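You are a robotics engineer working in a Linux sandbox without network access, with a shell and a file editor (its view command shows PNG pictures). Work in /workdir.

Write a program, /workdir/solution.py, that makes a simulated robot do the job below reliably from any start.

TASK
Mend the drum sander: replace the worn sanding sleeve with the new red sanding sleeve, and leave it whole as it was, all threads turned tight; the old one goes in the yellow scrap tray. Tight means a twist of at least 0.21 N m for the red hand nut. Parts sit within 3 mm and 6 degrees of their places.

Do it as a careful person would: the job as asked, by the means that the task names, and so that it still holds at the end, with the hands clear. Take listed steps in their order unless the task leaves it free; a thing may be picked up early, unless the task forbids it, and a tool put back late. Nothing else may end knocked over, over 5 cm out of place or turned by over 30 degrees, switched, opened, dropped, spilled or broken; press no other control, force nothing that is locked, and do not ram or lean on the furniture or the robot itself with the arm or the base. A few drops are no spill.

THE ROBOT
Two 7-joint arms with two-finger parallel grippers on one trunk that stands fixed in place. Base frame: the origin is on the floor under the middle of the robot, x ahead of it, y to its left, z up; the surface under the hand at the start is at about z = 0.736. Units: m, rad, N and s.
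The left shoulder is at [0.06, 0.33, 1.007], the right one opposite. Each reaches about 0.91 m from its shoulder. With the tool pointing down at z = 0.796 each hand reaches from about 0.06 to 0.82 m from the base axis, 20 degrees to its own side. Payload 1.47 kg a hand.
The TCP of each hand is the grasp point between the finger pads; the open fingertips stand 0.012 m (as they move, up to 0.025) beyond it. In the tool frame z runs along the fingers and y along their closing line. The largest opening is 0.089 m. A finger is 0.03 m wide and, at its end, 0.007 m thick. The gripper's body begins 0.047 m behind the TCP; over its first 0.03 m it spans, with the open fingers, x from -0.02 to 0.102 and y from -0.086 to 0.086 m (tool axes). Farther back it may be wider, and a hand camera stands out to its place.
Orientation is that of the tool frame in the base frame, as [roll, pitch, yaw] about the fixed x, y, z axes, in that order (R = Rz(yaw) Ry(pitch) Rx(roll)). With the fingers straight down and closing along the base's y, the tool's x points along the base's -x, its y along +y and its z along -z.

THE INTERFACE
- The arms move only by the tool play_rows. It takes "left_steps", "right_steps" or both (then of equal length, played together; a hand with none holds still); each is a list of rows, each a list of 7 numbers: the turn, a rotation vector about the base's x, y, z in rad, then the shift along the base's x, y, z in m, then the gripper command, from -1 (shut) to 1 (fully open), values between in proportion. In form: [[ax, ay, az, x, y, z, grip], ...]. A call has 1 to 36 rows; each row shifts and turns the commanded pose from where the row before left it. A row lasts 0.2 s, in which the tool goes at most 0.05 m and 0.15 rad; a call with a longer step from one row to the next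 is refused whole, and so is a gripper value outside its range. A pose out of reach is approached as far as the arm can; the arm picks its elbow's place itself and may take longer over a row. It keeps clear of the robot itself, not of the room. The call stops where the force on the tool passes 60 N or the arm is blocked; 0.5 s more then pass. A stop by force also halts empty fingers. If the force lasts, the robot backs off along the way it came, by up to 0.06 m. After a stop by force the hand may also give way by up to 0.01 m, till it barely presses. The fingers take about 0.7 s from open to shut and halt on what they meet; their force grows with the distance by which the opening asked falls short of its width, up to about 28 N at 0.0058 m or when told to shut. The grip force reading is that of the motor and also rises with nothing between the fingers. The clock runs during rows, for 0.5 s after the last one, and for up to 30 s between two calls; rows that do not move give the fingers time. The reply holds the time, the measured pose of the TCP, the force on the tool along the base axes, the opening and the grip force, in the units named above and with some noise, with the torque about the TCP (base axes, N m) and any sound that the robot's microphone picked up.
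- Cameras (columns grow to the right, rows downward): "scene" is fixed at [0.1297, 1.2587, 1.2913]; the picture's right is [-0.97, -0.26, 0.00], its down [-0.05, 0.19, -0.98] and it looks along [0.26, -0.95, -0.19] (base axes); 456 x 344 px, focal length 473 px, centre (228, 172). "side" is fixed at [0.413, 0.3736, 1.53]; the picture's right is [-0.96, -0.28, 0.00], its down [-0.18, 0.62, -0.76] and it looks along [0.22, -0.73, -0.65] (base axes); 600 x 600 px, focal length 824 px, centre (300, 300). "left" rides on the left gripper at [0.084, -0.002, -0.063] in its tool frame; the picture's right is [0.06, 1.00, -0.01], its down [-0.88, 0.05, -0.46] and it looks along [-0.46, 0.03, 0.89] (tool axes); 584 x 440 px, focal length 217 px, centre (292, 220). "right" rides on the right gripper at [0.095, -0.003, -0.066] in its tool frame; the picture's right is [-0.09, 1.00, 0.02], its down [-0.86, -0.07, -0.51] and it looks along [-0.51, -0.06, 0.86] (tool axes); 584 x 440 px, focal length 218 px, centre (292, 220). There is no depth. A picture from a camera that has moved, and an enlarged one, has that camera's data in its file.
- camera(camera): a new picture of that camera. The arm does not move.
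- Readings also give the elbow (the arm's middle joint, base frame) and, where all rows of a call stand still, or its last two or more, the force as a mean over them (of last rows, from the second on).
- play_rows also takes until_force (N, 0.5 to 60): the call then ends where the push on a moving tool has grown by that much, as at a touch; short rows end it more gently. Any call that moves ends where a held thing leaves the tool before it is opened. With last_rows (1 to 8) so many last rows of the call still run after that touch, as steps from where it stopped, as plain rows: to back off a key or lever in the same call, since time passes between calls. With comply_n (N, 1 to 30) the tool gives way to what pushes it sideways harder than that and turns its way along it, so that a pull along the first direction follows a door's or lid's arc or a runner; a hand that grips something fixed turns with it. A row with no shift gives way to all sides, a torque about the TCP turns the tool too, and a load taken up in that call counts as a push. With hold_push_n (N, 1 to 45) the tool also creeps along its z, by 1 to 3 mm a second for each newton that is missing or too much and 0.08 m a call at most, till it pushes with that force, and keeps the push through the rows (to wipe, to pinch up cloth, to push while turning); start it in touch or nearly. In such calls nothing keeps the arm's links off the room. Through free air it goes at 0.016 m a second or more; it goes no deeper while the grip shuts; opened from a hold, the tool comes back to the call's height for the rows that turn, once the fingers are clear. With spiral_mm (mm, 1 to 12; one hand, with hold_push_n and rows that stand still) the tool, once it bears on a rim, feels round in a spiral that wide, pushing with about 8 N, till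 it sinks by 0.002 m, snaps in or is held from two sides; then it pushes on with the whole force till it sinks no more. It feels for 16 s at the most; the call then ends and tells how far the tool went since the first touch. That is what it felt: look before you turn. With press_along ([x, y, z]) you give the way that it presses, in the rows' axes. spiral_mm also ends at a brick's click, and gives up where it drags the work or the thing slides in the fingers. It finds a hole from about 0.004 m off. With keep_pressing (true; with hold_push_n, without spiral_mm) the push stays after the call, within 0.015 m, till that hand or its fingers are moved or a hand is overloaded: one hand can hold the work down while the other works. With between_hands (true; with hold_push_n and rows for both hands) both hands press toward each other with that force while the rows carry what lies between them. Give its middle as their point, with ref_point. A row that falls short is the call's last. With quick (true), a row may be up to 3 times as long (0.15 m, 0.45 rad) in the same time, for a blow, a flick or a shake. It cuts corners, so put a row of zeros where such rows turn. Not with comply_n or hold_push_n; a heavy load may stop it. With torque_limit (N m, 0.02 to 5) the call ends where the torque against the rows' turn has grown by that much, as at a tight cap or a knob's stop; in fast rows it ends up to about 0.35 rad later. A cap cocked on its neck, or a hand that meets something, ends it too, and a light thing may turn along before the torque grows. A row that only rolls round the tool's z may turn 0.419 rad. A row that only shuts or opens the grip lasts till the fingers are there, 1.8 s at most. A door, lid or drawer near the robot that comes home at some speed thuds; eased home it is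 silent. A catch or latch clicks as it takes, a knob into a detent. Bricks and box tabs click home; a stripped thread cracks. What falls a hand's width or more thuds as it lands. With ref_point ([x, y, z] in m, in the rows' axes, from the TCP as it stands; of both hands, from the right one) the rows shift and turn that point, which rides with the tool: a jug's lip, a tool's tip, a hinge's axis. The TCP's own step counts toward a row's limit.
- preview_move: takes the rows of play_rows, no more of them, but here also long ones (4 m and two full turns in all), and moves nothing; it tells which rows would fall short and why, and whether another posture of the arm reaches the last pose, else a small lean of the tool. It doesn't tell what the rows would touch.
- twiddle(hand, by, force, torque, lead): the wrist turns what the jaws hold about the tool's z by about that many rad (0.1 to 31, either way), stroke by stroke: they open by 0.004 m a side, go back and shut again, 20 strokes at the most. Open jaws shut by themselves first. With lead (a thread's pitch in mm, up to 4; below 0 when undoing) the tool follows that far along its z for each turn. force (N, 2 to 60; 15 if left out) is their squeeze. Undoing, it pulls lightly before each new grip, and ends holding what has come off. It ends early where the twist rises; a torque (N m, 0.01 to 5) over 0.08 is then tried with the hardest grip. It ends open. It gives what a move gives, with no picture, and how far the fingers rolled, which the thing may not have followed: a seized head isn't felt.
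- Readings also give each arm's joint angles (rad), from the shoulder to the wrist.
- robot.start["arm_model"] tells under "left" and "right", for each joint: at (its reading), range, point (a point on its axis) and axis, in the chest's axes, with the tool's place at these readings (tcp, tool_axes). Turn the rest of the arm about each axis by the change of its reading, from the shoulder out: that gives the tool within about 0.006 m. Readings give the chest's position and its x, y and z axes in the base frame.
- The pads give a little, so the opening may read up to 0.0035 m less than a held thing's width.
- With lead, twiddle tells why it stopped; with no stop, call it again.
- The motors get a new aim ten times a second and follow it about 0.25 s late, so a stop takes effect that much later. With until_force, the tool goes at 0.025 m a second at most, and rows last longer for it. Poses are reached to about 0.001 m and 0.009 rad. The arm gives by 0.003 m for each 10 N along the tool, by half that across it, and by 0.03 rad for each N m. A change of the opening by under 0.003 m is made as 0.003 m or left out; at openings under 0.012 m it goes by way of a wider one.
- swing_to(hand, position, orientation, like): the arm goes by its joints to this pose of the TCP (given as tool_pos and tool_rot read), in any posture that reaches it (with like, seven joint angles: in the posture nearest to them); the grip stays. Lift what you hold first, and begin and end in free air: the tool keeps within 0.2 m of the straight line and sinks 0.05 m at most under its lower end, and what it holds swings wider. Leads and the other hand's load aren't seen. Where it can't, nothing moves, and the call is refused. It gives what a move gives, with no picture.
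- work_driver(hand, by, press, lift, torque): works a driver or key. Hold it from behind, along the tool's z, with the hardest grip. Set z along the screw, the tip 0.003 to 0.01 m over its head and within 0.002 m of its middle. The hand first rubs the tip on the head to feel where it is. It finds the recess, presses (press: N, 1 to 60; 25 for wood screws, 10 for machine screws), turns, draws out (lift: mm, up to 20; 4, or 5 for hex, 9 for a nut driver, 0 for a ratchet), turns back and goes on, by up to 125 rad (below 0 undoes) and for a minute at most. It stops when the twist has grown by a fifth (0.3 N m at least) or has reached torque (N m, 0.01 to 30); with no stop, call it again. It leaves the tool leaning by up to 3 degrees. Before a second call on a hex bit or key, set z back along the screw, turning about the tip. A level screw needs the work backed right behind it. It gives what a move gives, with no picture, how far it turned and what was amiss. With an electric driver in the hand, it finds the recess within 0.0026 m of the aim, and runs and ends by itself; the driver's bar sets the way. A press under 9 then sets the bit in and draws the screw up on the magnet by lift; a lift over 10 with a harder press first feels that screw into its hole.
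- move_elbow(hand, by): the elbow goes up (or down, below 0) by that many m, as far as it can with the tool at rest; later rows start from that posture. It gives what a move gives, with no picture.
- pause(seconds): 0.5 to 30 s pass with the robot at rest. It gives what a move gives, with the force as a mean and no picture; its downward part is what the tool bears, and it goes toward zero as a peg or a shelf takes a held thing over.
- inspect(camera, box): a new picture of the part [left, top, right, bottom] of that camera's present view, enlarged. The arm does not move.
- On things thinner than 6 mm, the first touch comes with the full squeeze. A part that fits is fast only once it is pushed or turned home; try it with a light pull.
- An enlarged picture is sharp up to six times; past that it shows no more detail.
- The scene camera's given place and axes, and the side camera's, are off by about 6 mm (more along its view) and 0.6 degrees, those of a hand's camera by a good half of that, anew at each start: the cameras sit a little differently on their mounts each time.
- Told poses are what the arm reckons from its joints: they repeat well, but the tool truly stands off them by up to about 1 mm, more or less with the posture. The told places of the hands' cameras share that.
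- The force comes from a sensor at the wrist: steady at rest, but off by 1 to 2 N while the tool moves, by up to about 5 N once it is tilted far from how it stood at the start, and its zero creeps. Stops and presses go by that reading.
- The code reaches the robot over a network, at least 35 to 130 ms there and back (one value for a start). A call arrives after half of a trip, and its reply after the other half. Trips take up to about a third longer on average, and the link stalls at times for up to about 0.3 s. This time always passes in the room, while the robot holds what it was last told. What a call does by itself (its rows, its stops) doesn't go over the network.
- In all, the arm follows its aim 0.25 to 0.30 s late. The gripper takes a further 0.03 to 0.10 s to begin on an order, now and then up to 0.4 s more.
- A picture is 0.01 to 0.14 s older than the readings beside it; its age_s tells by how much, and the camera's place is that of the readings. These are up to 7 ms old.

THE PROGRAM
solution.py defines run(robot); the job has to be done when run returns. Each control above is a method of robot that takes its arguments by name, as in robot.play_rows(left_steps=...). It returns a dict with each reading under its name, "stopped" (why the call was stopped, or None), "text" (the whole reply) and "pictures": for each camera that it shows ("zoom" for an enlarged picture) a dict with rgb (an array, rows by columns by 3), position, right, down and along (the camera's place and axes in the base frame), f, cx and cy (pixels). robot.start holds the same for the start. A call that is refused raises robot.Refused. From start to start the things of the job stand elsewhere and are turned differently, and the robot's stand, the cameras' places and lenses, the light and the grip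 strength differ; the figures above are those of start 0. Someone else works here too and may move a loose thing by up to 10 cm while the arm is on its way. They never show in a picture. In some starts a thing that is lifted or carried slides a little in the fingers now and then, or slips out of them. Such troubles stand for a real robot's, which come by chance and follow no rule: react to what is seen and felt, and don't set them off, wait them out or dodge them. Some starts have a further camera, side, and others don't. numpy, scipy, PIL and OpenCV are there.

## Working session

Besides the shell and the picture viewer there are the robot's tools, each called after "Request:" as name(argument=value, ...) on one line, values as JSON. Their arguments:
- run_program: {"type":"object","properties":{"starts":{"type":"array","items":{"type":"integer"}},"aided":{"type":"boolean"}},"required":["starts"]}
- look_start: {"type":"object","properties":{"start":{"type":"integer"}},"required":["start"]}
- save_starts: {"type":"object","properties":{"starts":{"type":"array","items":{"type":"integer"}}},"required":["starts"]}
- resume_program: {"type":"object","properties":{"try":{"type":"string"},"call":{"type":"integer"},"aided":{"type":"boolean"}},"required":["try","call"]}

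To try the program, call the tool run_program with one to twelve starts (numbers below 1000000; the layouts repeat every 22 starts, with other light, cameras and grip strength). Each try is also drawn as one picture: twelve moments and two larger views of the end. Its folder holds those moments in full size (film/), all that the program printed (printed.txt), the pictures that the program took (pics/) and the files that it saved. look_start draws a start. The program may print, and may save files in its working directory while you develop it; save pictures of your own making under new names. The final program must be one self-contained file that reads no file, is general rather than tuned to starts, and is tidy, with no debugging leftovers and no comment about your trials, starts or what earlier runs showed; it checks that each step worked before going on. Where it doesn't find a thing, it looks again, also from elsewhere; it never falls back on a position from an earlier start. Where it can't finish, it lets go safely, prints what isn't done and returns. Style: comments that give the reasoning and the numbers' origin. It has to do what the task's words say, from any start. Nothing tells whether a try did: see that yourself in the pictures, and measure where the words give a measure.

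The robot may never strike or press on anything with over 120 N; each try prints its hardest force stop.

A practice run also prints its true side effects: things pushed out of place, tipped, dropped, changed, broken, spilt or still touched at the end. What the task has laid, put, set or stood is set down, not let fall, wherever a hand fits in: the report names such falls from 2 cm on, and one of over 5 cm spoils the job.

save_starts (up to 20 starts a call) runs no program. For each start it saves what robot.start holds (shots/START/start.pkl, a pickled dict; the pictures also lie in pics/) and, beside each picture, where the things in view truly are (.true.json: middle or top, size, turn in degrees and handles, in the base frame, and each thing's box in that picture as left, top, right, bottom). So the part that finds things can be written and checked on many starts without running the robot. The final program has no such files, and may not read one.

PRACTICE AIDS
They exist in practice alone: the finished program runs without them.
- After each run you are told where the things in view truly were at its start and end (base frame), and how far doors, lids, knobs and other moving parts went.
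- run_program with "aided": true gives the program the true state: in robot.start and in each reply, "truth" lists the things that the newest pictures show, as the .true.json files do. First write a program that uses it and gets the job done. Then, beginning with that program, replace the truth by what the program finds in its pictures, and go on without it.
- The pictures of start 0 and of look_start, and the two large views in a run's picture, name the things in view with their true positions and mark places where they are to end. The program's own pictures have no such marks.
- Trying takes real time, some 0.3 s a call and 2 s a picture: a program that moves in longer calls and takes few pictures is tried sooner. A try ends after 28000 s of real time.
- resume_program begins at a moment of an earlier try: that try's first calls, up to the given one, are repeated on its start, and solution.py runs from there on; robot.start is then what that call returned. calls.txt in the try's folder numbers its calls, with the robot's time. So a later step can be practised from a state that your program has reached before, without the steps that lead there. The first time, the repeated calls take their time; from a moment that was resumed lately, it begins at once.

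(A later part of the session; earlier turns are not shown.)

```bash
cd /workdir && cat src/a_head.py src/b_parts.py
```

```text
"""Replace the worn sleeve of the drum sander.

The right arm does the work and its camera does the looking.  It surveys the
bench, undoes the hand nut, parks the parts that sit over the sleeve, stands
the worn sleeve in the scrap tray, slides the new one on, rebuilds the stack
and tightens the nut.  Each part is looked for just before it is taken,
measured in the fingers before it is fitted, and checked on its seat.

Units are m, rad and N unless a name or comment says otherwise.
"""
from collections import namedtuple

import cv2
import numpy as np
from scipy import ndimage, optimize
from scipy.spatial.transform import Rotation

MM = 0.001
DEG = np.pi / 180
UP = np.array([0.0, 0.0, 1.0])
UPRIGHT = np.eye(3)


class Trouble(Exception):
    """A step did not work."""


class Dropped(Trouble):
    """The held part has left the fingers."""


# ------------------------------------------------------------------ geometry

def turn(vector):
    return Rotation.from_rotvec(vector).as_matrix()


def turn_between(start, end):
    return Rotation.from_matrix(end @ np.swapaxes(start, -1, -2)).as_rotvec()


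def length(vectors):
    return np.linalg.norm(vectors, axis=-1)


def unit(vectors):
    return vectors / (length(vectors)[..., None] + 1e-12)


class Pose(namedtuple("Pose", "pos rot")):
    """A frame: its origin and its axes (columns) in the base frame."""

    def to_base(self, points):
        return np.asarray(points) @ self.rot.T + self.pos

    def to_own(self, points):
        return (np.asarray(points) - self.pos) @ self.rot

    def shifted(self, shift):
        return Pose(self.pos + shift, self.rot)

    def turned(self, vector, pivot):
        rot = turn(vector)
        return Pose(pivot + rot @ (self.pos - pivot), rot @ self.rot)

    def carried(self, before, after):
        """This frame after the frame it rides on went from before to after."""
        return Pose(after.to_base(before.to_own(self.pos)),
                    after.rot @ before.rot.T @ self.rot)


def stacked(poses):
    """Many poses as one whose fields have a leading axis."""
    return Pose(*map(np.array, zip(*poses)))


def heading_of(rot):
    """The compass direction of the camera's side of a tool."""
    return np.arctan2(rot[0, 1], -rot[1, 1])


def lean_of(rot):
    """A tool's lean; over 0 where the camera's side is on top."""
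    return np.arctan2(rot[2, 0], -rot[2, 2])


def wrapped(angle):
    return (angle + np.pi) % (2 * np.pi) - np.pi


def between(start, end, share):
    return Pose(start.pos + share * (end.pos - start.pos),
                turn(share * turn_between(start.rot, end.rot)) @ start.rot)


def line(start, end, step=0.04):
    """Poses after start up to end, each within the limits of one row."""
    count = 1 + int(max(length(end.pos - start.pos) / step, length(turn_between(start.rot, end.rot)) / 0.14))
    return [between(start, end, share) for share in np.arange(1, count + 1) / count]


def attitude(heading, lean=0.0):
    """Tool axes with the camera toward heading and the closing line level.

    The hand leans away from the camera's side, so the camera comes on top.
    """
    down = np.diag([1.0, -1.0, -1.0])
    return turn(heading * UP) @ turn([0, -lean, 0]) @ down


# --------------------------------------------------------------- the gripper

WIDEST = 0.089
FINGER_HALF_WIDTH = 0.015


def fingertip(opening):
    """How far the tips stand beyond the TCP.

    The fingers ride on 55 mm links, which gives the 12 mm (open) to 25 mm
    (shut) of the data sheet.
    """
    across = 0.0355 - (WIDEST - opening) / 2
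    return np.sqrt(0.055 ** 2 - across ** 2) - 0.030


def fingers_hide(points, eye, opening):
    """Which points (tool frame) a finger, its link or the palm hides."""
    half, tip = opening / 2, fingertip(opening)
    boxes = [((-0.016, half + 0.0007, -0.030), (0.016, half + 0.012, tip + MM)),
             ((-0.020, half + 0.003, -0.050), (0.020, half + 0.030, tip - 0.028)),
             ((-0.022, 0.0, -0.090), (0.022, 0.090, -0.044))]
    hidden = np.zeros(len(points), bool)
    for mirror in ([1, 1, 1], [1, -1, 1]):
        origin, ray = eye * mirror, (points - eye) * mirror + 1e-9
        for low, high in boxes:
            one, other = (low - origin) / ray, (high - origin) / ray
            enter = np.minimum(one, other).max(axis=1)
            leave = np.maximum(one, other).min(axis=1)
            hidden |= (enter < leave) & (enter < 1) & (leave > 0)
    return hidden


# ----------------------------------------------------------------- the parts

# A ring of a turned part, in mm: outer and bore radius, lower and upper face
# over the part's foot, middle, and whether its edges show sharply.
Ring = namedtuple("Ring", "radius bore foot top x y sharp", defaults=(0, 0, True))

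# Sizes were measured in enlarged pictures and with the fingers.  They hold at
# scale 1; the scale of the sander at hand is measured on it.
NUT = [Ring(12.4, 6.2, 0, 7.5), Ring(17.0, 6.4, 7.5, 22.0)] + [
    Ring(5.85, 0, 7.5, 22.0, 16.15 * np.cos(k * 60 * DEG), 16.15 * np.sin(k * 60 * DEG))
    for k in range(6)]
WASHER = [Ring(16.9, 8.55, 0, 5.1)]
WHEEL = [Ring(18.05, 8.5, 18.0, 34.6), Ring(28.35, 8.5, 1.0, 18.0),
         Ring(50.0, 8.5, 0, 17.5, sharp=False)]
SPACER = [Ring(13.55, 8.55, 0, 20.1)]
FLANGE = [Ring(29.2, 8.55, 0, 7.9)]
SLEEVE = [Ring(27.8, 25.75, 0, 59.8)]
DRUM = [Ring(25.1, 0, 0, 61.1)]

# An upright cylinder that the hand has to keep out of.
Post = namedtuple("Post", "x y foot top radius")


class Square(namedtuple("Square", "middle yaw half")):
    """The outline of the base plate or the tray, at the height of its top."""

    def margin(self, point):
        """How far inside the outline a point lies."""
        return self.half - abs((point - self.middle) @ turn(self.yaw * UP))[:2].max()

    def posts(self, solid):
        side = np.linspace([self.half, -self.half, 0], [self.half, self.half, 0], 10, False)
        rim = self.middle + np.vstack([side @ turn((self.yaw + k * 90 * DEG) * UP).T for k in range(4)])
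        core = [Post(*self.middle[:2], 0.0, self.middle[2], self.half)] if solid else []
        return core + [Post(x, y, 0.0, top, 0.0) for x, y, top in rim]


class Part:
    """A turned part: its shape, and the pose of the middle of its foot.

    While it is lost, pose tells only where to begin looking.
    """

    def __init__(self, name, rings, scale=1.0, pose=None):
        self.name, self.rings, self.scale, self.pose = name, rings, scale, pose
        self.lost = pose is None

    def at(self, pose, scale=None):
        """The same part, supposed elsewhere."""
        return type(self)(self.name, self.rings, scale or self.scale, pose)

    def found_at(self, pose):
        self.pose, self.lost = pose, False

    def resting(self, spot, rot):
        """The same part so turned, with its middle over a spot that it lies on."""
        part = self.at(Pose(spot, rot))
        return self.at(part.pose.shifted(spot - np.r_[part.middle[:2], part.lowest]))

    def spins(self):
        """The part as it may be turned about its axis, where that shows."""
        return [self.at(self.pose.turned(angle * DEG * self.axis, self.middle))
                for angle in (range(-30, 30, 10) if self.rings is NUT else [0])]

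    @property
    def mm(self):
        return self.scale * MM

    @property
    def height(self):
        return max(ring.top for ring in self.rings) * self.mm

    @property
    def radius(self):
        return max(ring.radius + np.hypot(ring.x, ring.y) for ring in self.rings) * self.mm

    @property
    def axis(self):
        return self.pose.rot[:, 2]

    @property
    def middle(self):
        return self.pose.pos + self.axis * self.height / 2

    @property
    def tilt(self):
        return np.arccos(np.clip(self.axis[2], -1, 1))

    @property
    def lowest(self):
        return self.pose.pos[2] + self.mm * min(
            self.pose.rot[2] @ [ring.x, ring.y, face] - ring.radius * np.sin(self.tilt)
            for ring in self.rings for face in (ring.foot, ring.top))

    def posts(self):
        """Upright cylinders round the part's rings."""
        flat, steep, posts = abs(self.axis[2]), np.sin(self.tilt), []
        for ring in self.rings:
            radius, half = ring.radius * self.mm, (ring.top - ring.foot) / 2 * self.mm
            x, y, z = self.pose.to_base(np.multiply([ring.x, ring.y, ring.foot], self.mm) + half * UP)
            reach = flat * half + steep * radius
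            posts.append(Post(x, y, z - reach, z + reach, np.hypot(radius, steep * half)))
        return posts

    def _cuts(self, starts, ends):
        """Which lines (own frame, mm) run through the part's material."""
        ray = ends - starts + 1e-9
        flat = ray[:, :2]
        cut = np.zeros(len(starts), bool)
        for ring in self.rings:
            off = starts[:, :2] - [ring.x, ring.y]
            faces = ([[ring.foot], [ring.top]] - starts[:, 2]) / ray[:, 2]
            enter, leave = np.clip(np.sort(faces, axis=0), 0, 1)
            nearest = np.clip(-(off * flat).sum(1) / (flat ** 2).sum(1), enter, leave)
            near, first, last = (length(off + flat * k[:, None]) for k in (nearest, enter, leave))
            cut |= (leave > enter) & (near < ring.radius) & (np.maximum(first, last) > ring.bore)
        return cut

    def hides(self, points, eye):
        return self._cuts(self.pose.to_own(points) / self.mm, self.pose.to_own(eye) / self.mm)

    def overlap(self, others):
        """The share of the part that would lie inside the others."""
        circle = np.exp(1j * np.arange(12) * 30 * DEG)
        core = self.pose.to_base(self.mm * np.array(
            [[ring.x + spot.real, ring.y + spot.imag, (ring.foot + ring.top) / 2]
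             for ring in self.rings[:3] for spot in circle * (ring.radius + ring.bore) / 2]))
        return np.any([other.hides(core, core + 1e-5) for other in others], axis=0).mean()

    def edges(self, eye, spacing=1.5):
        """Points (own frame, mm) and tangents of the edges seen from eye."""
        eye = self.pose.to_own(eye) / self.mm
        points, tangents, outward = [], [], []

        def add(ring, radius, angles, heights, side, face):
            angles, heights = np.broadcast_arrays(angles, heights)
            radial = np.c_[np.cos(angles), np.sin(angles), 0 * angles]
            points.append(radius * radial + [ring.x, ring.y, 0] + np.outer(heights, UP))
            tangents.append(np.cross(UP, radial) if face else UP + 0 * radial)
            outward.append(side * radial + face * UP)

        for ring in self.rings:
            if not ring.sharp:
                continue
            for radius, side in ((ring.radius, 1), (ring.bore, -1)):
                angles = np.linspace(0, 2 * np.pi, int(2 * np.pi * radius / spacing), False)
                add(ring, radius, angles, ring.top, side, 1)
                add(ring, radius, angles, ring.foot, side, -1)
            off = eye[:2] - [ring.x, ring.y]
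            if length(off) > 1.5 * ring.radius:
                heights = np.arange(ring.foot + spacing, ring.top, spacing)
                for way in (1, -1):
                    graze = np.arctan2(off[1], off[0]) + way * np.arccos(ring.radius / length(off))
                    add(ring, ring.radius, graze, heights, 1, 0)
        points, tangents, outward = map(np.vstack, (points, tangents, outward))
        beside = points + 0.2 * outward
        buried = self._cuts(beside, points + 0.2 * outward * [1, 1, -1])
        shown = ~self._cuts(beside, eye) & ~buried
        return points[shown], tangents[shown]


class Fingers(Part):
    """The open fingers, as a part whose foot lies between their tips and
    whose one ring is the gap between them."""

    # The straight edges of a finger's outline: the pad's end and far side, the
    # finger's back and end.  In mm along the tool's x, from the pad's face
    # outward, and from the tip; measured in enlarged pictures.
    LINES = np.array([[[-10.0, -0.1, -0.8], [10.0, -0.1, -0.8]], [[-14.3, -0.2, -5.0], [-14.3, -0.2, -32.0]],
                      [[15.2, 6.9, -3.0], [15.2, 6.9, -14.0]], [[15.3, 3.0, -1.5], [15.3, 6.3, -1.5]]])

    def edges(self, eye, spacing=None):
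        lines = self.LINES + [0, self.rings[0].radius, 0]
        starts, ends = np.swapaxes(np.vstack([lines, lines * [1, -1, 1]]), 0, 1)
        return np.linspace(starts, ends, 12).reshape(-1, 3), np.tile(unit(ends - starts), (12, 1))
```

```bash
cd /workdir && cat src/c_vision.py src/d_bench.py
```

```text
# -------------------------------------------------------------------- vision

# Hue and half its spread in degrees, least and most saturation and least
# brightness, all with the grey table taken as white.
COLOURS = {"red": (2, 22, 0.36, 1, 0), "yellow": (47, 13, 0.45, 1, 0),
           "blue": (220, 35, 0.3, 1, 0), "table": (0, 180, 0, 0.25, 0.4)}


class View:
    """A picture of the hand camera, with the hand as it then stood."""

    def __init__(self, picture, tool, opening):
        self.rgb, self.focal = picture["rgb"], picture["f"]
        self.centre = np.array([picture["cx"], picture["cy"]]) - 0.5
        self.size = np.array(self.rgb.shape[1::-1])
        self.told = Pose(np.array(picture["position"]),
                         np.c_[picture["right"], picture["down"], picture["along"]])
        self.camera, self.tool, self.opening = self.told, tool, opening
        self.white = None
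        self._fields = {}

    def calibrate(self, error):
        """Allow for the camera's shift and turn on its bracket (tool axes)."""
        self.camera = Pose(self.told.pos + self.tool.rot @ error[:3],
                           turn(self.tool.rot @ error[3:]) @ self.told.rot)

    def project(self, points):
        own = self.camera.to_own(points)
        return self.centre + self.focal * own[..., :2] / np.maximum(own[..., 2:], MM)

    def rays(self, pixels):
        own = np.c_[(pixels - self.centre) / self.focal, np.ones(len(pixels))]
        return unit(own) @ self.camera.rot.T

    def pixel_size(self, point):
        return max(self.camera.to_own(point)[2], 0.02) / self.focal

    def sees(self, points, others=()):
        pixels = self.project(points)
        seen = np.all((pixels > 2) & (pixels < self.size - 3), axis=1)
        seen &= ~fingers_hide(self.tool.to_own(points), self.tool.to_own(self.camera.pos),
                              self.opening)
        for other in others:
            seen &= ~other.hides(points, self.camera.pos)
        return seen

    def sample(self, image, pixels):
        column, row = np.moveaxis(np.clip(np.rint(pixels), 0, self.size - 1).astype(int), -1, 0)
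        return image[row, column]

    def is_colour(self, colour, points):
        if colour not in self._fields:
            image = cv2.GaussianBlur((self.rgb / self.white + 0.02).astype(np.float32), (0, 0), 0.8)
            hue, saturation, value = cv2.split(cv2.cvtColor(image, cv2.COLOR_RGB2HSV))
            middle, spread, least, most, darkest = COLOURS[colour]
            self._fields[colour] = ((abs((hue - middle + 180) % 360 - 180) <= spread)
                                    & (saturation >= least) & (saturation <= most)
                                    & (value >= darkest))
        return self.sample(self._fields[colour], self.project(points))

    def edge_field(self, blur):
        """Edge strength, and the same squashed to 0..1, as complex pictures.

        The squared gradient of each colour is summed, so that the phase is
        twice the edge's direction whichever side is brighter.  Logarithms
        make an edge in the hand's shadow count as much as one in the light.
        Steel may differ from the table in hue alone, so for the squashed
        picture brightness and two hues are each set against their own grain.
        """
        if blur not in self._fields:
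            image = cv2.GaussianBlur(np.log(self.rgb.astype(np.float32) + 15), (0, 0), blur)
            slope = np.gradient(image, axis=1) + 1j * np.gradient(image, axis=0)
            mixed = slope @ np.float32([[1, 1, 1], [1, 0, -2], [1, -1, 1]])
            mixed /= np.median(abs(mixed), axis=(0, 1)) + 1e-5
            energy = (abs(mixed) ** 2).sum(axis=2)
            self._fields[blur] = ((slope ** 2).sum(axis=2),
                                  (mixed ** 2).sum(axis=2) / (energy + 2 * np.median(energy) + 1e-5))
        return self._fields[blur]

    def outline(self, part, others=(), spacing=1.5):
        """The part's visible edge points (own frame, mm), their places in
        the base frame and their normals in the picture (complex)."""
        own, tangents = part.edges(self.camera.pos, spacing)
        points = part.pose.to_base(own * part.mm)
        along = unit(self.project(part.pose.to_base((own + 0.1 * tangents) * part.mm))
                     - self.project(points))
        seen = self.sees(points, others)
        return own[seen], points[seen], (along[:, 1] - 1j * along[:, 0])[seen]

    def blur_for(self, part, size):
        """The blur in pixels that is about so large at the part."""
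        return max(0.8, round(2 * size / self.pixel_size(part.middle)) / 2)

    def match(self, part, shifts=((0, 0, 0),), others=(), spacing=1.5):
        """How well the part's edges, at each shift, run along the picture's:
        1 if all do, about 0 by chance."""
        _, points, normals = self.outline(part, others, spacing)
        field = self.edge_field(self.blur_for(part, 0.5 * MM))[1]
        found = self.sample(field, self.project(points + np.asarray(shifts)[:, None]))
        # Less than 10 cm of edge in sight is too little to be sure of a part.
        return (found * np.conj(normals) ** 2).real.sum(axis=1) / max(len(points), 100 / spacing)

    def nearest_edges(self, part, points, normals, reach):
        """Pixels along each normal to the strongest edge, and its weight."""
        blur = self.blur_for(part, 0.2 * MM)
        reach = max(2.0, reach / self.pixel_size(part.middle))
        steps = np.linspace(-reach, reach, 41)
        spots = (self.project(points) @ [1, 1j])[:, None] + normals[:, None] * steps
        strength, sureness = (
            (ndimage.map_coordinates(field, [spots.imag, spots.real], order=1)
             * np.conj(normals[:, None]) ** 2).real for field in self.edge_field(blur))
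        strength = np.sqrt(np.maximum(strength, 0))
        peak = strength == ndimage.maximum_filter1d(strength, 5, axis=1)
        peak[:, [0, -1]] = False
        best = (peak * np.sqrt(strength) * (1 - 0.6 * (steps / reach) ** 2)).argmax(axis=1)
        rows = np.arange(len(points))
        return steps[best], np.maximum(sureness[rows, best], 0) * peak[rows, best]


def best_guess(guesses, views, shifts, others=()):
    """Of all the guesses at all the shifts, the one that matches best."""
    if not guesses:
        raise Trouble("nothing of the right colour is in sight")
    scores = np.array([sum(view.match(guess, shifts, others) for view in views) for guess in guesses])
    guess, shift = np.unravel_index(scores.argmax(), scores.shape)
    return guesses[guess].at(guesses[guess].pose.shifted(shifts[shift]))


def fit(part, views, slack, others=()):
    """Lay the part's edges on those of the pictures.

    slack tells how far off the guess may be: shift and turn along the base
    axes, then scale.  Returns the fitted part and its match.
    """
    slack = np.asarray(slack, float)

    def changed(amounts):
        change = amounts * slack
        return part.at(part.pose.turned(change[3:6], part.middle).shifted(change[:3]),
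                       part.scale + change[6])

    amounts = np.zeros(7)
    for reach in np.array([2.5, 2.0, 1.5, 1.2, 1.0, 0.8, 0.8]) * MM:
        matrix, vector = np.eye(7), -amounts
        now = changed(amounts)
        nudged = [changed(amounts + 0.01 * step) for step in np.eye(7)]
        for view in views:
            own, points, normals = view.outline(now, others)
            if len(own) < 10:
                continue
            offsets, weights = view.nearest_edges(now, points, normals, reach)
            moves = [view.project(other.pose.to_base(own * other.mm)) - view.project(points)
                     for other in nudged]
            slopes = (np.array(moves) @ [1, 1j] * np.conj(normals)).real / 0.01
            noise = max(0.5, 0.4 * reach / view.pixel_size(now.middle))
            weights = weights / (noise ** 2 + offsets ** 2)
            matrix = matrix + (slopes * weights) @ slopes.T
            vector = vector + slopes @ (weights * offsets)
        amounts = amounts + np.linalg.solve(matrix, vector)
    fitted = changed(amounts)
    return fitted, np.mean([view.match(fitted, others=others)[0] for view in views])


def grid(reach, step, axes=((1, 0, 0), (0, 1, 0))):
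    """Shifts that fill a square spanned by two axes."""
    ticks = np.arange(-int(reach / step), int(reach / step) + 1) * step
    return np.stack(np.meshgrid(ticks, ticks), axis=-1).reshape(-1, 2) @ np.asarray(axes, float)


def ray_gaps(one, other, pixels, other_pixels):
    """By how much matched rays miss each other, and their two lengths."""
    rays, other_rays = one.rays(pixels), other.rays(other_pixels)
    normal = np.cross(rays, other_rays)
    size = length(normal) + 1e-9
    base = other.camera.pos - one.camera.pos
    ranges = [(np.cross(base, r) * normal).sum(1) / size ** 2 for r in (other_rays, rays)]
    return normal @ base / size, np.array(ranges)


def sight_fingertips(view):
    """Where the middle of the open fingertips is (tool frame), and where the
    told place of the camera makes it seem to be."""
    tool, tips = view.tool, fingertip(view.opening) * UP
    fingers = Fingers("fingers", [Ring(view.opening / 2 / MM, 0, 0, 0)], 1.0, Pose(tool.to_base(tips), tool.rot))
    view.calibrate(np.zeros(6))
    view.opening = 1.0  # so that they do not hide themselves
    guesses = [fingers.at(fingers.pose.shifted(depth * MM * view.camera.rot[:, 2])) for depth in range(-18, 19, 2)]
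    found, match = fit(best_guess(guesses, [view], grid(0.012, MM, view.camera.rot.T[:2])), [view],
                       [0.005] * 3 + [0.005] * 3 + [0])
    if match < 0.7:
        raise Trouble("the fingers do not show well enough to calibrate the camera")
    return tips, tool.to_own(found.pose.pos)


def bracket_error(views, finger_view):
    """The camera's true shift and turn on its bracket.

    Its told place is some 3 mm off, more than the fits allow.  From the true
    place, the fingertips are seen where they are, and the rays to one feature
    from any two poses of the hand meet.
    """
    tips, seeming = sight_fingertips(finger_view)
    place = finger_view.tool.to_own(finger_view.told.pos)
    sift = cv2.SIFT_create(1500, contrastThreshold=0.02, enable_precise_upscale=True)
    features, pairs = [], []
    for view in views:
        view.calibrate(np.zeros(6))
        keys, words = sift.detectAndCompute(cv2.cvtColor(view.rgb, cv2.COLOR_RGB2GRAY), None)
        if len(keys) < 10:
            continue
        pixels = np.array([key.pt for key in keys])
        for other, other_pixels, other_words in features:
            matches = np.array([(best.queryIdx, best.trainIdx) for best, second
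                                in cv2.BFMatcher().knnMatch(words, other_words, k=2)
                                if best.distance < 0.75 * second.distance], int).reshape(-1, 2)
            here, there = pixels[matches[:, 0]], other_pixels[matches[:, 1]]
            gaps, ranges = ray_gaps(view, other, here, there)
            # Features that keep their pixel are on the fingers.
            good = ((abs(gaps) < 0.015) & (ranges.min(axis=0) > 0.15) & (ranges.max(axis=0) < 0.7)
                    & (length(here - there) > 3))
            if good.sum() > 3:
                pairs.append(((view, other, here[good], there[good]),
                              length(ranges.T[good]) / view.focal))
        features.append((view, pixels, words))
    if len(pairs) < len(views):
        raise Trouble("the pictures show too little to calibrate the camera")

    def error_for(vector):
        return np.r_[tips - turn(vector) @ (seeming - place) - place, vector]

    def misses(vector):
        for view in views:
            view.calibrate(error_for(vector))
        return np.concatenate([ray_gaps(*pair)[0] / pixel for pair, pixel in pairs])

    vector = np.zeros(3)
    for loss, pixels in (("soft_l1", 0.5), ("cauchy", 0.3)):
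        vector = optimize.least_squares(misses, vector, loss=loss, f_scale=pixels, x_scale=0.003).x
    return error_for(vector)


def colour_share(views, colour, points, least_views=1, others=()):
    """For each point, the share of the views that show the colour there;
    NaN where too few views see the point."""
    flat = points.reshape(-1, 3)
    seen = np.array([view.sees(flat, others) for view in views])
    hits = (seen & [view.is_colour(colour, flat) for view in views]).sum(axis=0)
    count = seen.sum(axis=0)
    return (hits / np.where(count >= least_views, count, np.nan)).reshape(points.shape[:-1])


def disc_mean(image, radius):
    """The mean over a disc (radius in cells) round each cell."""
    ticks = np.arange(-int(radius), int(radius) + 1)
    disc = np.hypot(*np.meshgrid(ticks, ticks)) <= radius
    return cv2.filter2D(np.nan_to_num(image.astype(float)), -1, disc / disc.sum())


def peaks(score, least):
    """The cells where a score is highest in its neighbourhood, best first."""
    cells = np.argwhere((score == ndimage.maximum_filter(score, 9)) & (score > least))
    return sorted(map(tuple, cells), key=lambda cell: -score[cell])


def find_square(views, colour, near, reach, halves, others=()):
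    """The level square that holds the most of a colour and the least of
    anything else, and by what share of its area the colour wins."""
    step = 0.0025
    ticks = np.arange(-int((reach + 0.1) / step), int((reach + 0.1) / step) + 1) * step
    points = near + np.stack(np.broadcast_arrays(ticks[:, None], ticks, 0), axis=-1)
    votes = np.nan_to_num(2 * colour_share(views, colour, points, others=others) - 1)
    ticks = ticks[abs(ticks) < 0.1]
    options = []
    for yaw in np.arange(0, 90, 3) * DEG:
        turned = (ticks[:, None] + 1j * ticks) * np.exp(-1j * yaw)
        for half in halves:
            inside = np.maximum(abs(turned.real), abs(turned.imag)) < half
            score = cv2.filter2D(votes, -1, inside * 1.0, borderType=cv2.BORDER_CONSTANT)
            score[length(points - near) > reach + MM] = -np.inf
            cell = np.unravel_index(score.argmax(), score.shape)
            options.append((score[cell], Square(points[cell], yaw, half), score[cell] / inside.sum()))
    return max(options, key=lambda option: option[0])[1:]


def change(before, after, points, others):
    """How much each point's colour differs between two pictures from one
    place (0 to 1); NaN where the others or the fingers hide it."""
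    seen = after.sees(points.reshape(-1, 3), others).reshape(points.shape[:-1])
    old, new = (view.sample(np.log(cv2.GaussianBlur(view.rgb + np.float32(15), (0, 0), 1.2)),
                            view.project(points)) for view in (before, after))
    # The arm's shadow is soft and wide, and so drops out with the local mean.
    shift = (new - old) * seen[..., None]
    shift -= cv2.GaussianBlur(shift.clip(-0.15, 0.15), (0, 0), 10)
    return np.where(ndimage.binary_erosion(seen), ((length(shift) - 0.06) / 0.15).clip(0, 1), np.nan)


def stereo_points(one, other):
    """Surface points from two views that look down from the same height."""
    base = other.camera.pos - one.camera.pos
    across = unit(np.cross(-UP, base))
    axes = np.c_[unit(base), across, np.cross(unit(base), across)]
    focal, size, centre = 210, (640, 660), (380, 330)
    lens = np.array([[focal, 0, centre[0]], [0, focal, centre[1]], [0, 0, 1]])
    images, valid = [], []
    for view in (one, other):
        own = np.array([[view.focal, 0, view.centre[0]], [0, view.focal, view.centre[1]], [0, 0, 1]])
        warp = lens @ axes.T @ view.camera.rot @ np.linalg.inv(own)
        image = cv2.GaussianBlur(view.rgb * (120 / np.median(view.rgb)), (0, 0), 0.6)
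        images.append(cv2.warpPerspective(image.clip(0, 255).astype(np.uint8), warp, size))
        pixels = np.indices(view.size).T.reshape(-1, 2)
        seen = view.sees(view.camera.pos + view.rays(pixels)).reshape(view.size[::-1])
        seen = cv2.warpPerspective(seen.astype(np.uint8), warp, size)
        valid.append(cv2.erode(seen, np.ones((9, 9))))
    matcher = cv2.StereoSGBM_create(0, 112, 5, P1=600, P2=2400, disp12MaxDiff=1, preFilterCap=31,
                                    uniquenessRatio=10, speckleWindowSize=60, speckleRange=1,
                                    mode=cv2.STEREO_SGBM_MODE_HH)
    disparity = matcher.compute(*images).astype(np.float32) / 16
    row, column = np.indices(disparity.shape, np.float32)

    def matched(image):
        return cv2.remap(image, column - disparity, row, cv2.INTER_LINEAR)

    def smooth(image):
        return cv2.GaussianBlur(image, (0, 0), 3)

    # The matcher also fills in plain faces by guess: keep only the pixels
    # whose texture truly agrees.
    left, right = (grey - smooth(grey) for grey in (images[0].mean(2), matched(images[1]).mean(2)))
    agreement = smooth(left * right) / np.sqrt((smooth(left ** 2) + 0.3) * (smooth(right ** 2) + 0.3))
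    good = (disparity > 3) & (valid[0] & matched(valid[1]) > 0) & (agreement > 0.6)
    rays = np.c_[column[good] - centre[0], row[good] - centre[1], np.full(good.sum(), focal)]
    return one.camera.pos + (rays * (length(base) / disparity[good])[:, None]) @ axes.T


# ----------------------------------------------------------------- the bench

class Bench:
    """The table's height, and how high things stand on each cell of it."""

    CELL = 0.01
    CORNER = np.array([-0.2, -1.0])
    SHAPE = (140, 160)
    TALLEST = 30  # cells; what no ray has passed is taken to be this high

    def __init__(self, pairs):
        clouds = [stereo_points(*pair) for pair in pairs]
        levels = np.concatenate([cloud[cloud[:, 0] > 0.35, 2] for cloud in clouds])
        counts, bins = np.histogram(levels, np.arange(0.6, 0.9, 0.004))
        if counts.max() < 5000:
            raise Trouble("the table is not in sight")
        self.table = np.median(levels[abs(levels - bins[counts.argmax()] - 0.002) < 0.008])

        hits = [self._count(cloud) for cloud in clouds]
        agreed = sum(ndimage.maximum_filter(hit, 3) >= 3 for hit in hits) >= 2
        solid = agreed & (sum(hits) >= 5)
        # Plain faces give no points, so free room is proved instead: the air
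        # is clear wherever the camera has looked through it at a surface.
        passes = 0
        for (view, _), cloud in zip(pairs, clouds):
            sure = ndimage.map_coordinates(solid, self._cells(cloud).T, order=0)
            cloud = cloud[sure | (abs(cloud[:, 2] - self.table) < 0.008)][::2]
            for share in np.arange(0, 0.65, 0.012):
                passes = passes + self._count(cloud + share * (view.camera.pos - cloud))
        layers = np.arange(self.TALLEST + 1)
        carved = ndimage.median_filter(np.where(passes >= 3, layers, self.TALLEST).min(axis=2), 3)
        self.heights = np.maximum(carved, (solid * layers).max(axis=2))

        # The robot's black stand is as high as the table, so colour counts too.
        views = {view for pair in pairs for view in pair}
        flat = ndimage.binary_closing(solid[..., 0], iterations=2)
        flat &= colour_share(views, "table", self.points(0.0)) > 0.4
        labels, _ = ndimage.label(ndimage.binary_opening(flat, iterations=2))
        self.bare = labels == np.bincount(labels[labels > 0]).argmax()
        top = np.argwhere(self.bare)
        rim = ~ndimage.binary_erosion(self._hull(top), iterations=3)
        self.heights[rim] = (solid * layers).max(axis=2)[rim]
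        # Walls may stand along the table's back and right end.  Toward the
        # robot and to the left the room is open; the slants allow for a table
        # turned by 12 degrees.
        room = self._hull(np.vstack([top, top + [-70, 15], top + [-12, 60], top + [-82, 75]]))
        self.heights[~room] = 3 * self.TALLEST
        self._distance = None

    def _cells(self, points):
        return (points - np.r_[self.CORNER, self.table]) / self.CELL

    def _count(self, points):
        shape = self.SHAPE + (self.TALLEST + 1,)
        cells = np.rint(self._cells(points)).astype(int)
        cells = cells[np.all((cells >= 0) & (cells < shape), axis=1)]
        return np.bincount(np.ravel_multi_index(cells.T, shape),
                           minlength=np.prod(shape)).reshape(shape)

    def _hull(self, cells):
        corners = cv2.convexHull(cells[:, ::-1].astype(np.int32))
        return cv2.fillConvexPoly(np.zeros(self.SHAPE, np.uint8), corners, 1) > 0

    def points(self, height, split=1):
        """The cells, each split so many times, at a height over the table."""
        cells = np.moveaxis(np.indices(np.multiply(self.SHAPE, split)), 0, -1)
        return np.insert(self.CORNER + cells * self.CELL / split, 2, self.table + height, axis=-1)

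    def forget(self, middle, radius, height):
        """Take a thing out of the map that is kept track of by itself."""
        inside = length(self.points(0.0)[..., :2] - middle[:2]) < radius
        self.heights[inside & (self.heights * self.CELL < height)] = 0
        self._distance = None

    def shun(self, middle):
        """Lay nothing more down at this place."""
        self.bare &= length(self.points(0.0)[..., :2] - middle[:2]) > 0.03

    def bare_radius(self):
        """For each cell, how far bare table reaches round it."""
        bare = ndimage.binary_closing(self.bare) & (self.heights <= 1)
        return ndimage.distance_transform_edt(bare) * self.CELL

    def distance(self, points):
        """From each point to the nearest thing that stands on the table."""
        if self._distance is None:
            heights = np.where(self.heights > 1, self.heights, -1)
            air = np.arange(3 * self.TALLEST) > heights[..., None]
            self._distance = (ndimage.distance_transform_edt(air) - 0.5) * self.CELL
        return ndimage.map_coordinates(self._distance, np.moveaxis(self._cells(points), -1, 0),
                                       order=1, mode="nearest")
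```

```bash
cd /workdir && cat src/e_arm.py src/f_plan.py
```

```text
# ------------------------------------------------------------------- the arm

# Lengths read off robot.start["arm_model"].
SHOULDER = np.array([0.06, -0.33, 1.007])
ARM_LENGTH = 0.645   # shoulder to wrist, nearly stretched
HAND_LENGTH = 0.247  # wrist to TCP, along the tool
WRIST_OFFSET = 0.076  # wrist to the tool's axis


def bearing(point):
    return np.arctan2(point[1] - SHOULDER[1], point[0] - SHOULDER[0])


def spare_reach(tool):
    shoulder = np.einsum("...i,...ij->...j", SHOULDER - tool.pos, tool.rot)
    return ARM_LENGTH - np.hypot(length(shoulder[..., :2]) - WRIST_OFFSET, shoulder[..., 2] + HAND_LENGTH)


class Chain:
    """The arm's links; works on many postures at once."""

    def __init__(self, start, side):
        model = start["arm_model"][side]
        chest = Pose(np.array(start["chest position"]), np.transpose(start["chest axes"]))
        self.zero, self.limits = np.array(model["at"]), np.transpose(model["range"])
        self.points, self.axes = chest.to_base(model["point"]), unit(model["axis"] @ chest.rot.T)
        self.tool = Pose(chest.to_base(model["tcp"]), chest.rot @ np.transpose(model["tool_axes"]))

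    def unfold(self, postures):
        """The tool's poses, and a point on each joint's axis and that axis."""
        shift, rot = np.zeros((len(postures), 3)), np.tile(UPRIGHT, (len(postures), 1, 1))
        points, axes = [], []
        for point, axis, angles in zip(self.points, self.axes, (postures - self.zero).T):
            points.append(rot @ point + shift)
            axes.append(rot @ axis)
            rot = turn(axes[-1] * angles[:, None]) @ rot
            shift = points[-1] - rot @ point
        tools = Pose(rot @ self.tool.pos + shift, rot @ self.tool.rot)
        return tools, np.stack(points, axis=1), np.stack(axes, axis=1)

    def follow(self, postures, goals, rounds=3):
        """Bring the tool to the goals with the least joint motion, as the
        robot does in rows.  Returns the postures, and which are sound."""
        for _ in range(rounds):
            tools, points, axes = self.unfold(postures)
            errors = np.c_[goals.pos - tools.pos, turn_between(tools.rot, goals.rot)]
            effects = np.concatenate([np.cross(axes, tools.pos[:, None] - points), axes], axis=2)
            damped = np.swapaxes(effects, 1, 2) @ effects + 2e-4 * np.eye(6)
            steps = (effects @ np.linalg.solve(damped, errors[..., None]))[..., 0]
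            postures = postures + steps / np.maximum(1, abs(steps).max(axis=1) / 0.3)[:, None]
        within = (postures > self.limits[0] + 0.1) & (postures < self.limits[1] - 0.1)
        return postures, within.all(axis=1) & (length(errors) < 0.005)

    def solve(self, goals, swing=0.0):
        """Postures with the elbow up, or swung aside, and the wrist unwound."""
        facing = bearing((goals.pos - HAND_LENGTH * goals.rot[:, :, 2]).T)
        rots = np.moveaxis(goals.rot, 0, -1)
        seeds = np.broadcast_arrays(facing + swing, 0.3, -swing, 2.0, 0.0,
                                    1.0 - 1.3 * lean_of(rots), wrapped(facing - heading_of(rots)))
        return self.follow(np.transpose(seeds), goals, rounds=25)


class Arm:
    """One arm: its latest readings and its moves.

    Rows are steps from the commanded pose, so that is kept as aim; the
    measured pose, tool, scatters round it by half a millimetre.
    """

    def __init__(self, robot, side):
        self.robot, self.side = robot, side
        self.chain = Chain(robot.start, side)
        self.asked_opening = WIDEST
        self.least_opening = 0.0  # under this, what was held is gone
        self._read(robot.start)

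    def _read(self, reply, aim=None):
        """Take in a reply; returns why the arm stopped early, if it did."""
        def reading(name):
            return np.array(reply[f"{self.side}_{name}"])

        self.tool = Pose(reading("tool_pos"),
                         Rotation.from_euler("xyz", reading("tool_rot")).as_matrix())
        self.force, self.moment = reading("contact_force"), reading("moment")
        self.opening, self.squeeze = float(reading("gripper_width")), float(reading("grasp_force"))
        self.joints = reading("joint angles")
        stop = reply.get("stopped") or ("out of reach" if "out of reach" in reply["text"] else None)
        self.aim = self.tool if stop or aim is None else aim
        gone = self.opening < self.least_opening or self.squeeze < 1.5 or "left the tool" in str(stop)
        if self.least_opening and gone:
            raise Dropped("it slipped out of the fingers")
        return stop

    def play(self, poses, **options):
        """Go through the poses; returns why the arm stopped early, if it did."""
        grip = 2 * self.asked_opening / WIDEST - 1
        for first in range(0, len(poses), 36):
            part = poses[first:first + 36]
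            rows = [np.r_[turn_between(a.rot, b.rot), b.pos - a.pos, grip].tolist()
                    for a, b in zip([self.aim] + part, part)]
            try:
                reply = self.robot.play_rows(**{f"{self.side}_steps": rows}, **options)
            except self.robot.Refused as refusal:
                raise Trouble(str(refusal)) from refusal
            stop = self._read(reply, part[-1])
            if stop:
                return stop
        return None

    def rest(self, seconds=0.5):
        self._read(self.robot.pause(seconds=seconds), self.aim)

    def go(self, goal):
        """Move straight through free air."""
        for _ in range(3):
            stop = self.play(line(self.aim, goal) + [goal])
            if stop:
                raise Trouble(stop)
            if length(self.tool.pos - goal.pos) < 1.5 * MM:
                return
            self.aim = self.tool

    def swing(self, goal, posture):
        """Move through free air by the joints, into a chosen posture; tells
        whether the robot found a way."""
        try:
            reply = self.robot.swing_to(
                hand=self.side, position=goal.pos.tolist(), like=posture.tolist(),
                orientation=Rotation.from_matrix(goal.rot).as_euler("xyz").tolist())
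        except self.robot.Refused:
            return False
        stop = self._read(reply, goal)
        if stop:
            raise Trouble(stop)
        return True

    def settle(self, goal, tolerance=(0.5, 0.5, 1.0)):
        """Go to a pose, and try to come within so many mm along each axis."""
        self.go(goal)
        for _ in range(6):
            error = self.tool.pos - goal.pos
            if length(error / tolerance) < MM:
                break
            self.aim = self.aim.shifted(0.5 * error)
            self.go(goal)

    def feel(self, height, force=4.0):
        """Take the TCP straight up or down to a height, or until something
        resists; tells whether it did.

        The reading wavers by 1 to 2 N in motion, so a stop counts only if it
        comes again at the same place.
        """
        start, last = self.aim, None
        for _ in range(5):
            end = start.shifted((height - start.pos[2]) * UP)
            stop = self.play(line(self.aim, end, step=0.004), until_force=force)
            if not stop:
                return False
            if "as was asked" not in stop:
                raise Trouble(stop)
            self.aim = start.shifted((self.tool.pos[2] - start.pos[2]) * UP)
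            if last is not None and abs(self.tool.pos[2] - last) < 0.5 * MM:
                break
            last = self.tool.pos[2]
        return True

    def feel_round(self, force):
        """Push down and search in a spiral for the place where it sinks in."""
        self.play([self.aim] * 5, hold_push_n=force, press_along=[0, 0, -1], spiral_mm=3)
        self.aim = self.tool

    def set_fingers(self, opening):
        self.asked_opening, self.least_opening = min(opening, WIDEST), 0.0
        self.play([self.aim] * 2)


class Camera:
    """The camera on an arm's hand."""

    def __init__(self, robot, arm):
        self.robot, self.arm = robot, arm
        self.first = View(robot.start["pictures"][arm.side], arm.tool, arm.opening)
        self.place = self.first.tool.to_own(self.first.told.pos)
        self.error, self.white = np.zeros(6), None

    def _view(self, picture):
        view = View(picture, self.arm.tool, self.arm.opening)
        view.calibrate(self.error)
        view.white = self.white
        return view

    def calibrate(self, views):
        self.arm.set_fingers(0.06)
        finger_view = self.look_closely(self.arm.tool.pos, 0.055)
        self.arm.set_fingers(0.0)
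        self.error = bracket_error(views, finger_view)
        # Most of what the hand sees is the grey table.
        self.white = np.median([view.rgb[::4, ::4] for view in views], axis=(0, 1, 2))
        for view in views:
            view.calibrate(self.error)
            view.white = self.white

    def tool_for(self, place, heading=0.0, lean=33 * DEG):
        """The tool pose for a place of the camera; at this lean it looks straight down."""
        rot = attitude(heading, lean)
        return Pose(place - rot @ self.place, rot)

    def look(self):
        return self._view(self.robot.camera(camera=self.arm.side)["pictures"][self.arm.side])

    def look_closely(self, middle, radius):
        """An enlarged picture of a ball of room."""
        tool, first = self.arm.tool, self.first
        ball = middle + radius * np.vstack([UPRIGHT, -UPRIGHT]) @ tool.rot.T
        pixels = first.project(first.tool.to_base(tool.to_own(ball)))
        half = first.size / 2 * np.clip((np.ptp(pixels, axis=0) / first.size).max(), 1 / 6, 0.9)
        centre = np.clip(pixels.mean(axis=0), half, first.size - half)
        box = [int(edge) for edge in np.r_[centre - half, centre + half]]
        return self._view(self.robot.inspect(camera=self.arm.side, box=box)["pictures"]["zoom"])


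# ------------------------------------------------------------ keeping clear

class Planner:
    """Picks postures and ways that keep hand and arm clear of everything.

    Things that are not in the bench's map are passed in as posts.
    """

    WANTED = 0.035  # more room than this earns nothing

    def __init__(self, arm, camera, bench):
        self.arm, self.chain, self.camera, self.bench = arm, arm.chain, camera, bench

    def _hand_balls(self, opening, load):
        """Balls (x, y, z, radius; tool frame) round fingers, palm, camera and load."""
        half = opening / 2
        balls = [(0, 0, -0.16, 0.05), (0, 0, -0.205, 0.05), (0, 0, -0.25, 0.055),
                 (-0.045, 0, -0.11, 0.03), (0.055, 0, -0.105, 0.018),
                 (*(self.camera.place + [0.006, 0, -0.01]), 0.03)]
        for side in (1, -1):
            balls += [(x, side * (half + 0.005), z, 0.011)
                      for x in (-0.008, 0.008) for z in (0.012, -0.008)]
            balls += [(0, side * (half + 0.018), -0.035, 0.018), (0, side * 0.025, -0.078, 0.03),
                      (0, side * (half + 0.022), -0.06, 0.02), (0, side * 0.015, -0.115, 0.042)]
        if load:
            rim = [load.radius * np.r_[np.cos(angle), np.sin(angle)] for angle in np.arange(10) * 36 * DEG]
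            balls += [(*self.arm.tool.to_own(load.pose.to_base([x, y, z])), 0.003)
                      for x, y in rim + [(0, 0)] for z in (0, load.height)]
        return np.array(balls)

    def room(self, postures, opening, posts, load=None):
        """The least free room round hand and forearm in each posture."""
        tools, points, axes = self.chain.unfold(postures)
        hand = self._hand_balls(opening, load)
        # The elbow's housing stands out 0.125 m along its axis.
        links = [points[:, 3] + across * axes[:, 3] for across in (-0.065, 0.065)]
        links += [points[:, 5] - back * axes[:, 4] + across * axes[:, 5]
                  for back in (0, 0.08, 0.16) for across in (-0.03, 0.03)]
        links += [points[:, 5] - 0.25 * axes[:, 4] + across * axes[:, 3] for across in (-0.05, 0.05)]
        middles = np.concatenate([tools.pos[:, None] + hand[:, :3] @ np.swapaxes(tools.rot, 1, 2),
                                  np.stack(links, axis=1)], axis=1)
        radii = np.r_[hand[:, 3], [0.06] * len(links)]
        room = self.bench.distance(middles)
        for post in posts:
            beyond = np.maximum(middles[..., 2] - post.top, post.foot - middles[..., 2]).clip(0)
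            near = beyond < radii + self.WANTED
            beside = (length(middles[near, :2] - [post.x, post.y]) - post.radius).clip(0)
            room[near] = np.minimum(room[near], np.hypot(beside, beyond[near]))
        # Only the fingers are meant to come down to the table.
        floor = middles[..., 2] - self.bench.table + np.where(radii > 0.012, 0.015, np.inf)
        return (np.minimum(room, floor) - radii).min(axis=1)

    def _slide(self, postures, starts, shifts):
        """The postures along straight shifts of the tool, and which ways are sound."""
        trail, sound = [postures], True
        for share in np.linspace(0, 1, 9)[1:]:
            postures, fine = self.chain.follow(postures, starts.shifted(share * shifts))
            sound = sound & fine
            trail.append(postures)
        return np.array(trail), sound

    def rate(self, tools, lift, opening, posts):
        """How well each tool pose (columns) can be reached from lift above it
        in several postures (rows): the room left, so under 0 is bad, and the
        posture to have up there."""
        tools, merits, tops = stacked(tools), [], []
        solutions = [self.chain.solve(tools, swing) for swing in (0.0, 0.7, -0.7, 1.4, -1.4)]
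        solutions.append(self.chain.follow(np.tile(self.arm.joints, (len(tools.pos), 1)), tools, rounds=25))
        for postures, solved in solutions:
            trail, sound = self._slide(postures, tools, lift * UP)
            room = np.min([self.room(step, opening, posts) for step in trail[::4]], axis=0)
            # Much joint motion over so short a way means a singular posture,
            # and a twisted upper arm or forearm is awkward to come out of.
            unrest = abs(np.diff(trail, axis=0)).sum(axis=0).max(axis=1)
            awkward = 3 * (unrest - 0.5).clip(0) + 0.8 * abs(postures[:, 2]) + 1.5 * (abs(trail[-1, :, 4]) - 0.5).clip(0)
            sound &= solved & (spare_reach(tools.shifted(lift * UP)) > 0.004)
            merits.append(np.where(sound, np.minimum(room, self.WANTED) - 0.005 * awkward, -1.0))
            tops.append(trail[-1])
        return np.array(merits), np.array(tops)

    def merits(self, *case):
        return self.rate(*case)[0].max(axis=0)

    @staticmethod
    def _raised(tool, height, inward):
        """The pose at a height, drawn toward the shoulder as far as needed."""
        toward = unit((SHOULDER - tool.pos) * [1, 1, 0])
        least = min(spare_reach(tool), 0.015)
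        tool = tool.shifted(max(0, height - tool.pos[2]) * UP + inward * toward)
        for _ in range(30):
            if spare_reach(tool) >= least:
                break
            tool = tool.shifted(0.005 * toward)
        return tool

    def _split(self, firsts, lasts, pieces):
        """Postures that cut swings into pieces that end on the straight way,
        which of the swings are sound, and how far the hand nods in a piece."""
        ends = [self.chain.unfold(postures)[0] for postures in (firsts, lasts)]
        stops, nods, sound = [firsts], [], True
        for left in range(pieces, 0, -1):
            stop, fine = self.chain.follow(stops[-1] + (lasts - stops[-1]) / left,
                                           between(*ends, len(stops) / pieces), rounds=10)
            ups = [self.chain.unfold(postures)[0].rot[:, 2] for postures in np.linspace(stops[-1], stop, 5)]
            nods.append(length(ups - unit(np.linspace(ups[0], ups[-1], 5))))
            stops.append(stop)
            sound = sound & fine
        return np.array(stops), sound, np.max(nods, axis=(0, 1))

    def _best_way(self, goal, posture, posts, load, least_height, pieces):
        """The shortest roomy way: its cost (infinite if there is none), the
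        poses between which to swing, and the postures to swing into."""
        arm, table = self.arm, self.bench.table
        posts = posts + [Post(0, 0, 0, table + 0.01, np.inf)]
        ways = [(self._raised(arm.aim, height, first), self._raised(goal, height, second))
                for height in table + np.arange(least_height, 0.45, 0.03)
                for first, second in ((0, 0), (0.08, 0), (0, 0.08), (0.08, 0.08), (0.16, 0.16))]
        (up, up_sound), (down, down_sound) = (
            self._slide(np.tile(joints, (len(ways), 1)), end, stacked(vias).pos - end.pos)
            for joints, end, vias in zip((arm.joints, posture), (arm.aim, goal), zip(*ways)))
        stops, sound, nod = self._split(up[-1], down[-1], pieces)
        across = [np.linspace(one, other, 40 // pieces) for one, other in zip(stops, stops[1:])]
        trail = np.concatenate([up, *across, down[::-1]])
        room = self.room(trail.reshape(-1, 7), arm.opening, posts, load).reshape(trail.shape[:2])
        path = self.chain.unfold(trail.reshape(-1, 7))[0].pos.reshape(len(trail), -1, 3)
        steps = length(np.diff(path, axis=0)) + 0.05 * abs(np.diff(trail, axis=0)).max(axis=2)
        tight = (1 - np.minimum(room[1:], room[:-1]) / self.WANTED).clip(0)
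        # A way may be as tight as its ends are, but no tighter.  The robot
        # refuses a swing that sags by 0.05 m or tilts a load by 7 degrees.
        heights = path[len(up):-len(down), :, 2]
        sound &= up_sound & down_sound & (room.min(axis=0) > min(room[0, 0], room[-1, 0], 0.009) - 0.003)
        sound &= (heights.min(axis=0) > heights[[0, -1]].min(axis=0) - 0.035) & (not load or nod < 5 * DEG)
        costs = np.where(sound, (steps * (1 + 40 * tight ** 2)).sum(axis=0) + 0.02 * pieces, np.inf)
        best = costs.argmin()
        return costs[best], ways[best], stops[1:, best]

    def travel(self, goal, posture, posts, load=None):
        """Go up, swing over and go down; tells whether there was a way."""
        for least_height in (0.12, 0.25, 0.35):
            cost, ends, stops = min((self._best_way(goal, posture, posts, load, least_height, pieces)
                                     for pieces in ((1, 4) if load else (1,))), key=lambda way: way[0])
            if np.isinf(cost):
                break
            if length(ends[0].pos - self.arm.aim.pos) > MM:
                self.arm.go(ends[0])
            if all(self.arm.swing(between(*ends, (k + 1) / len(stops)), stop) for k, stop in enumerate(stops)):
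                self.arm.go(goal)
                return True
        return False
```

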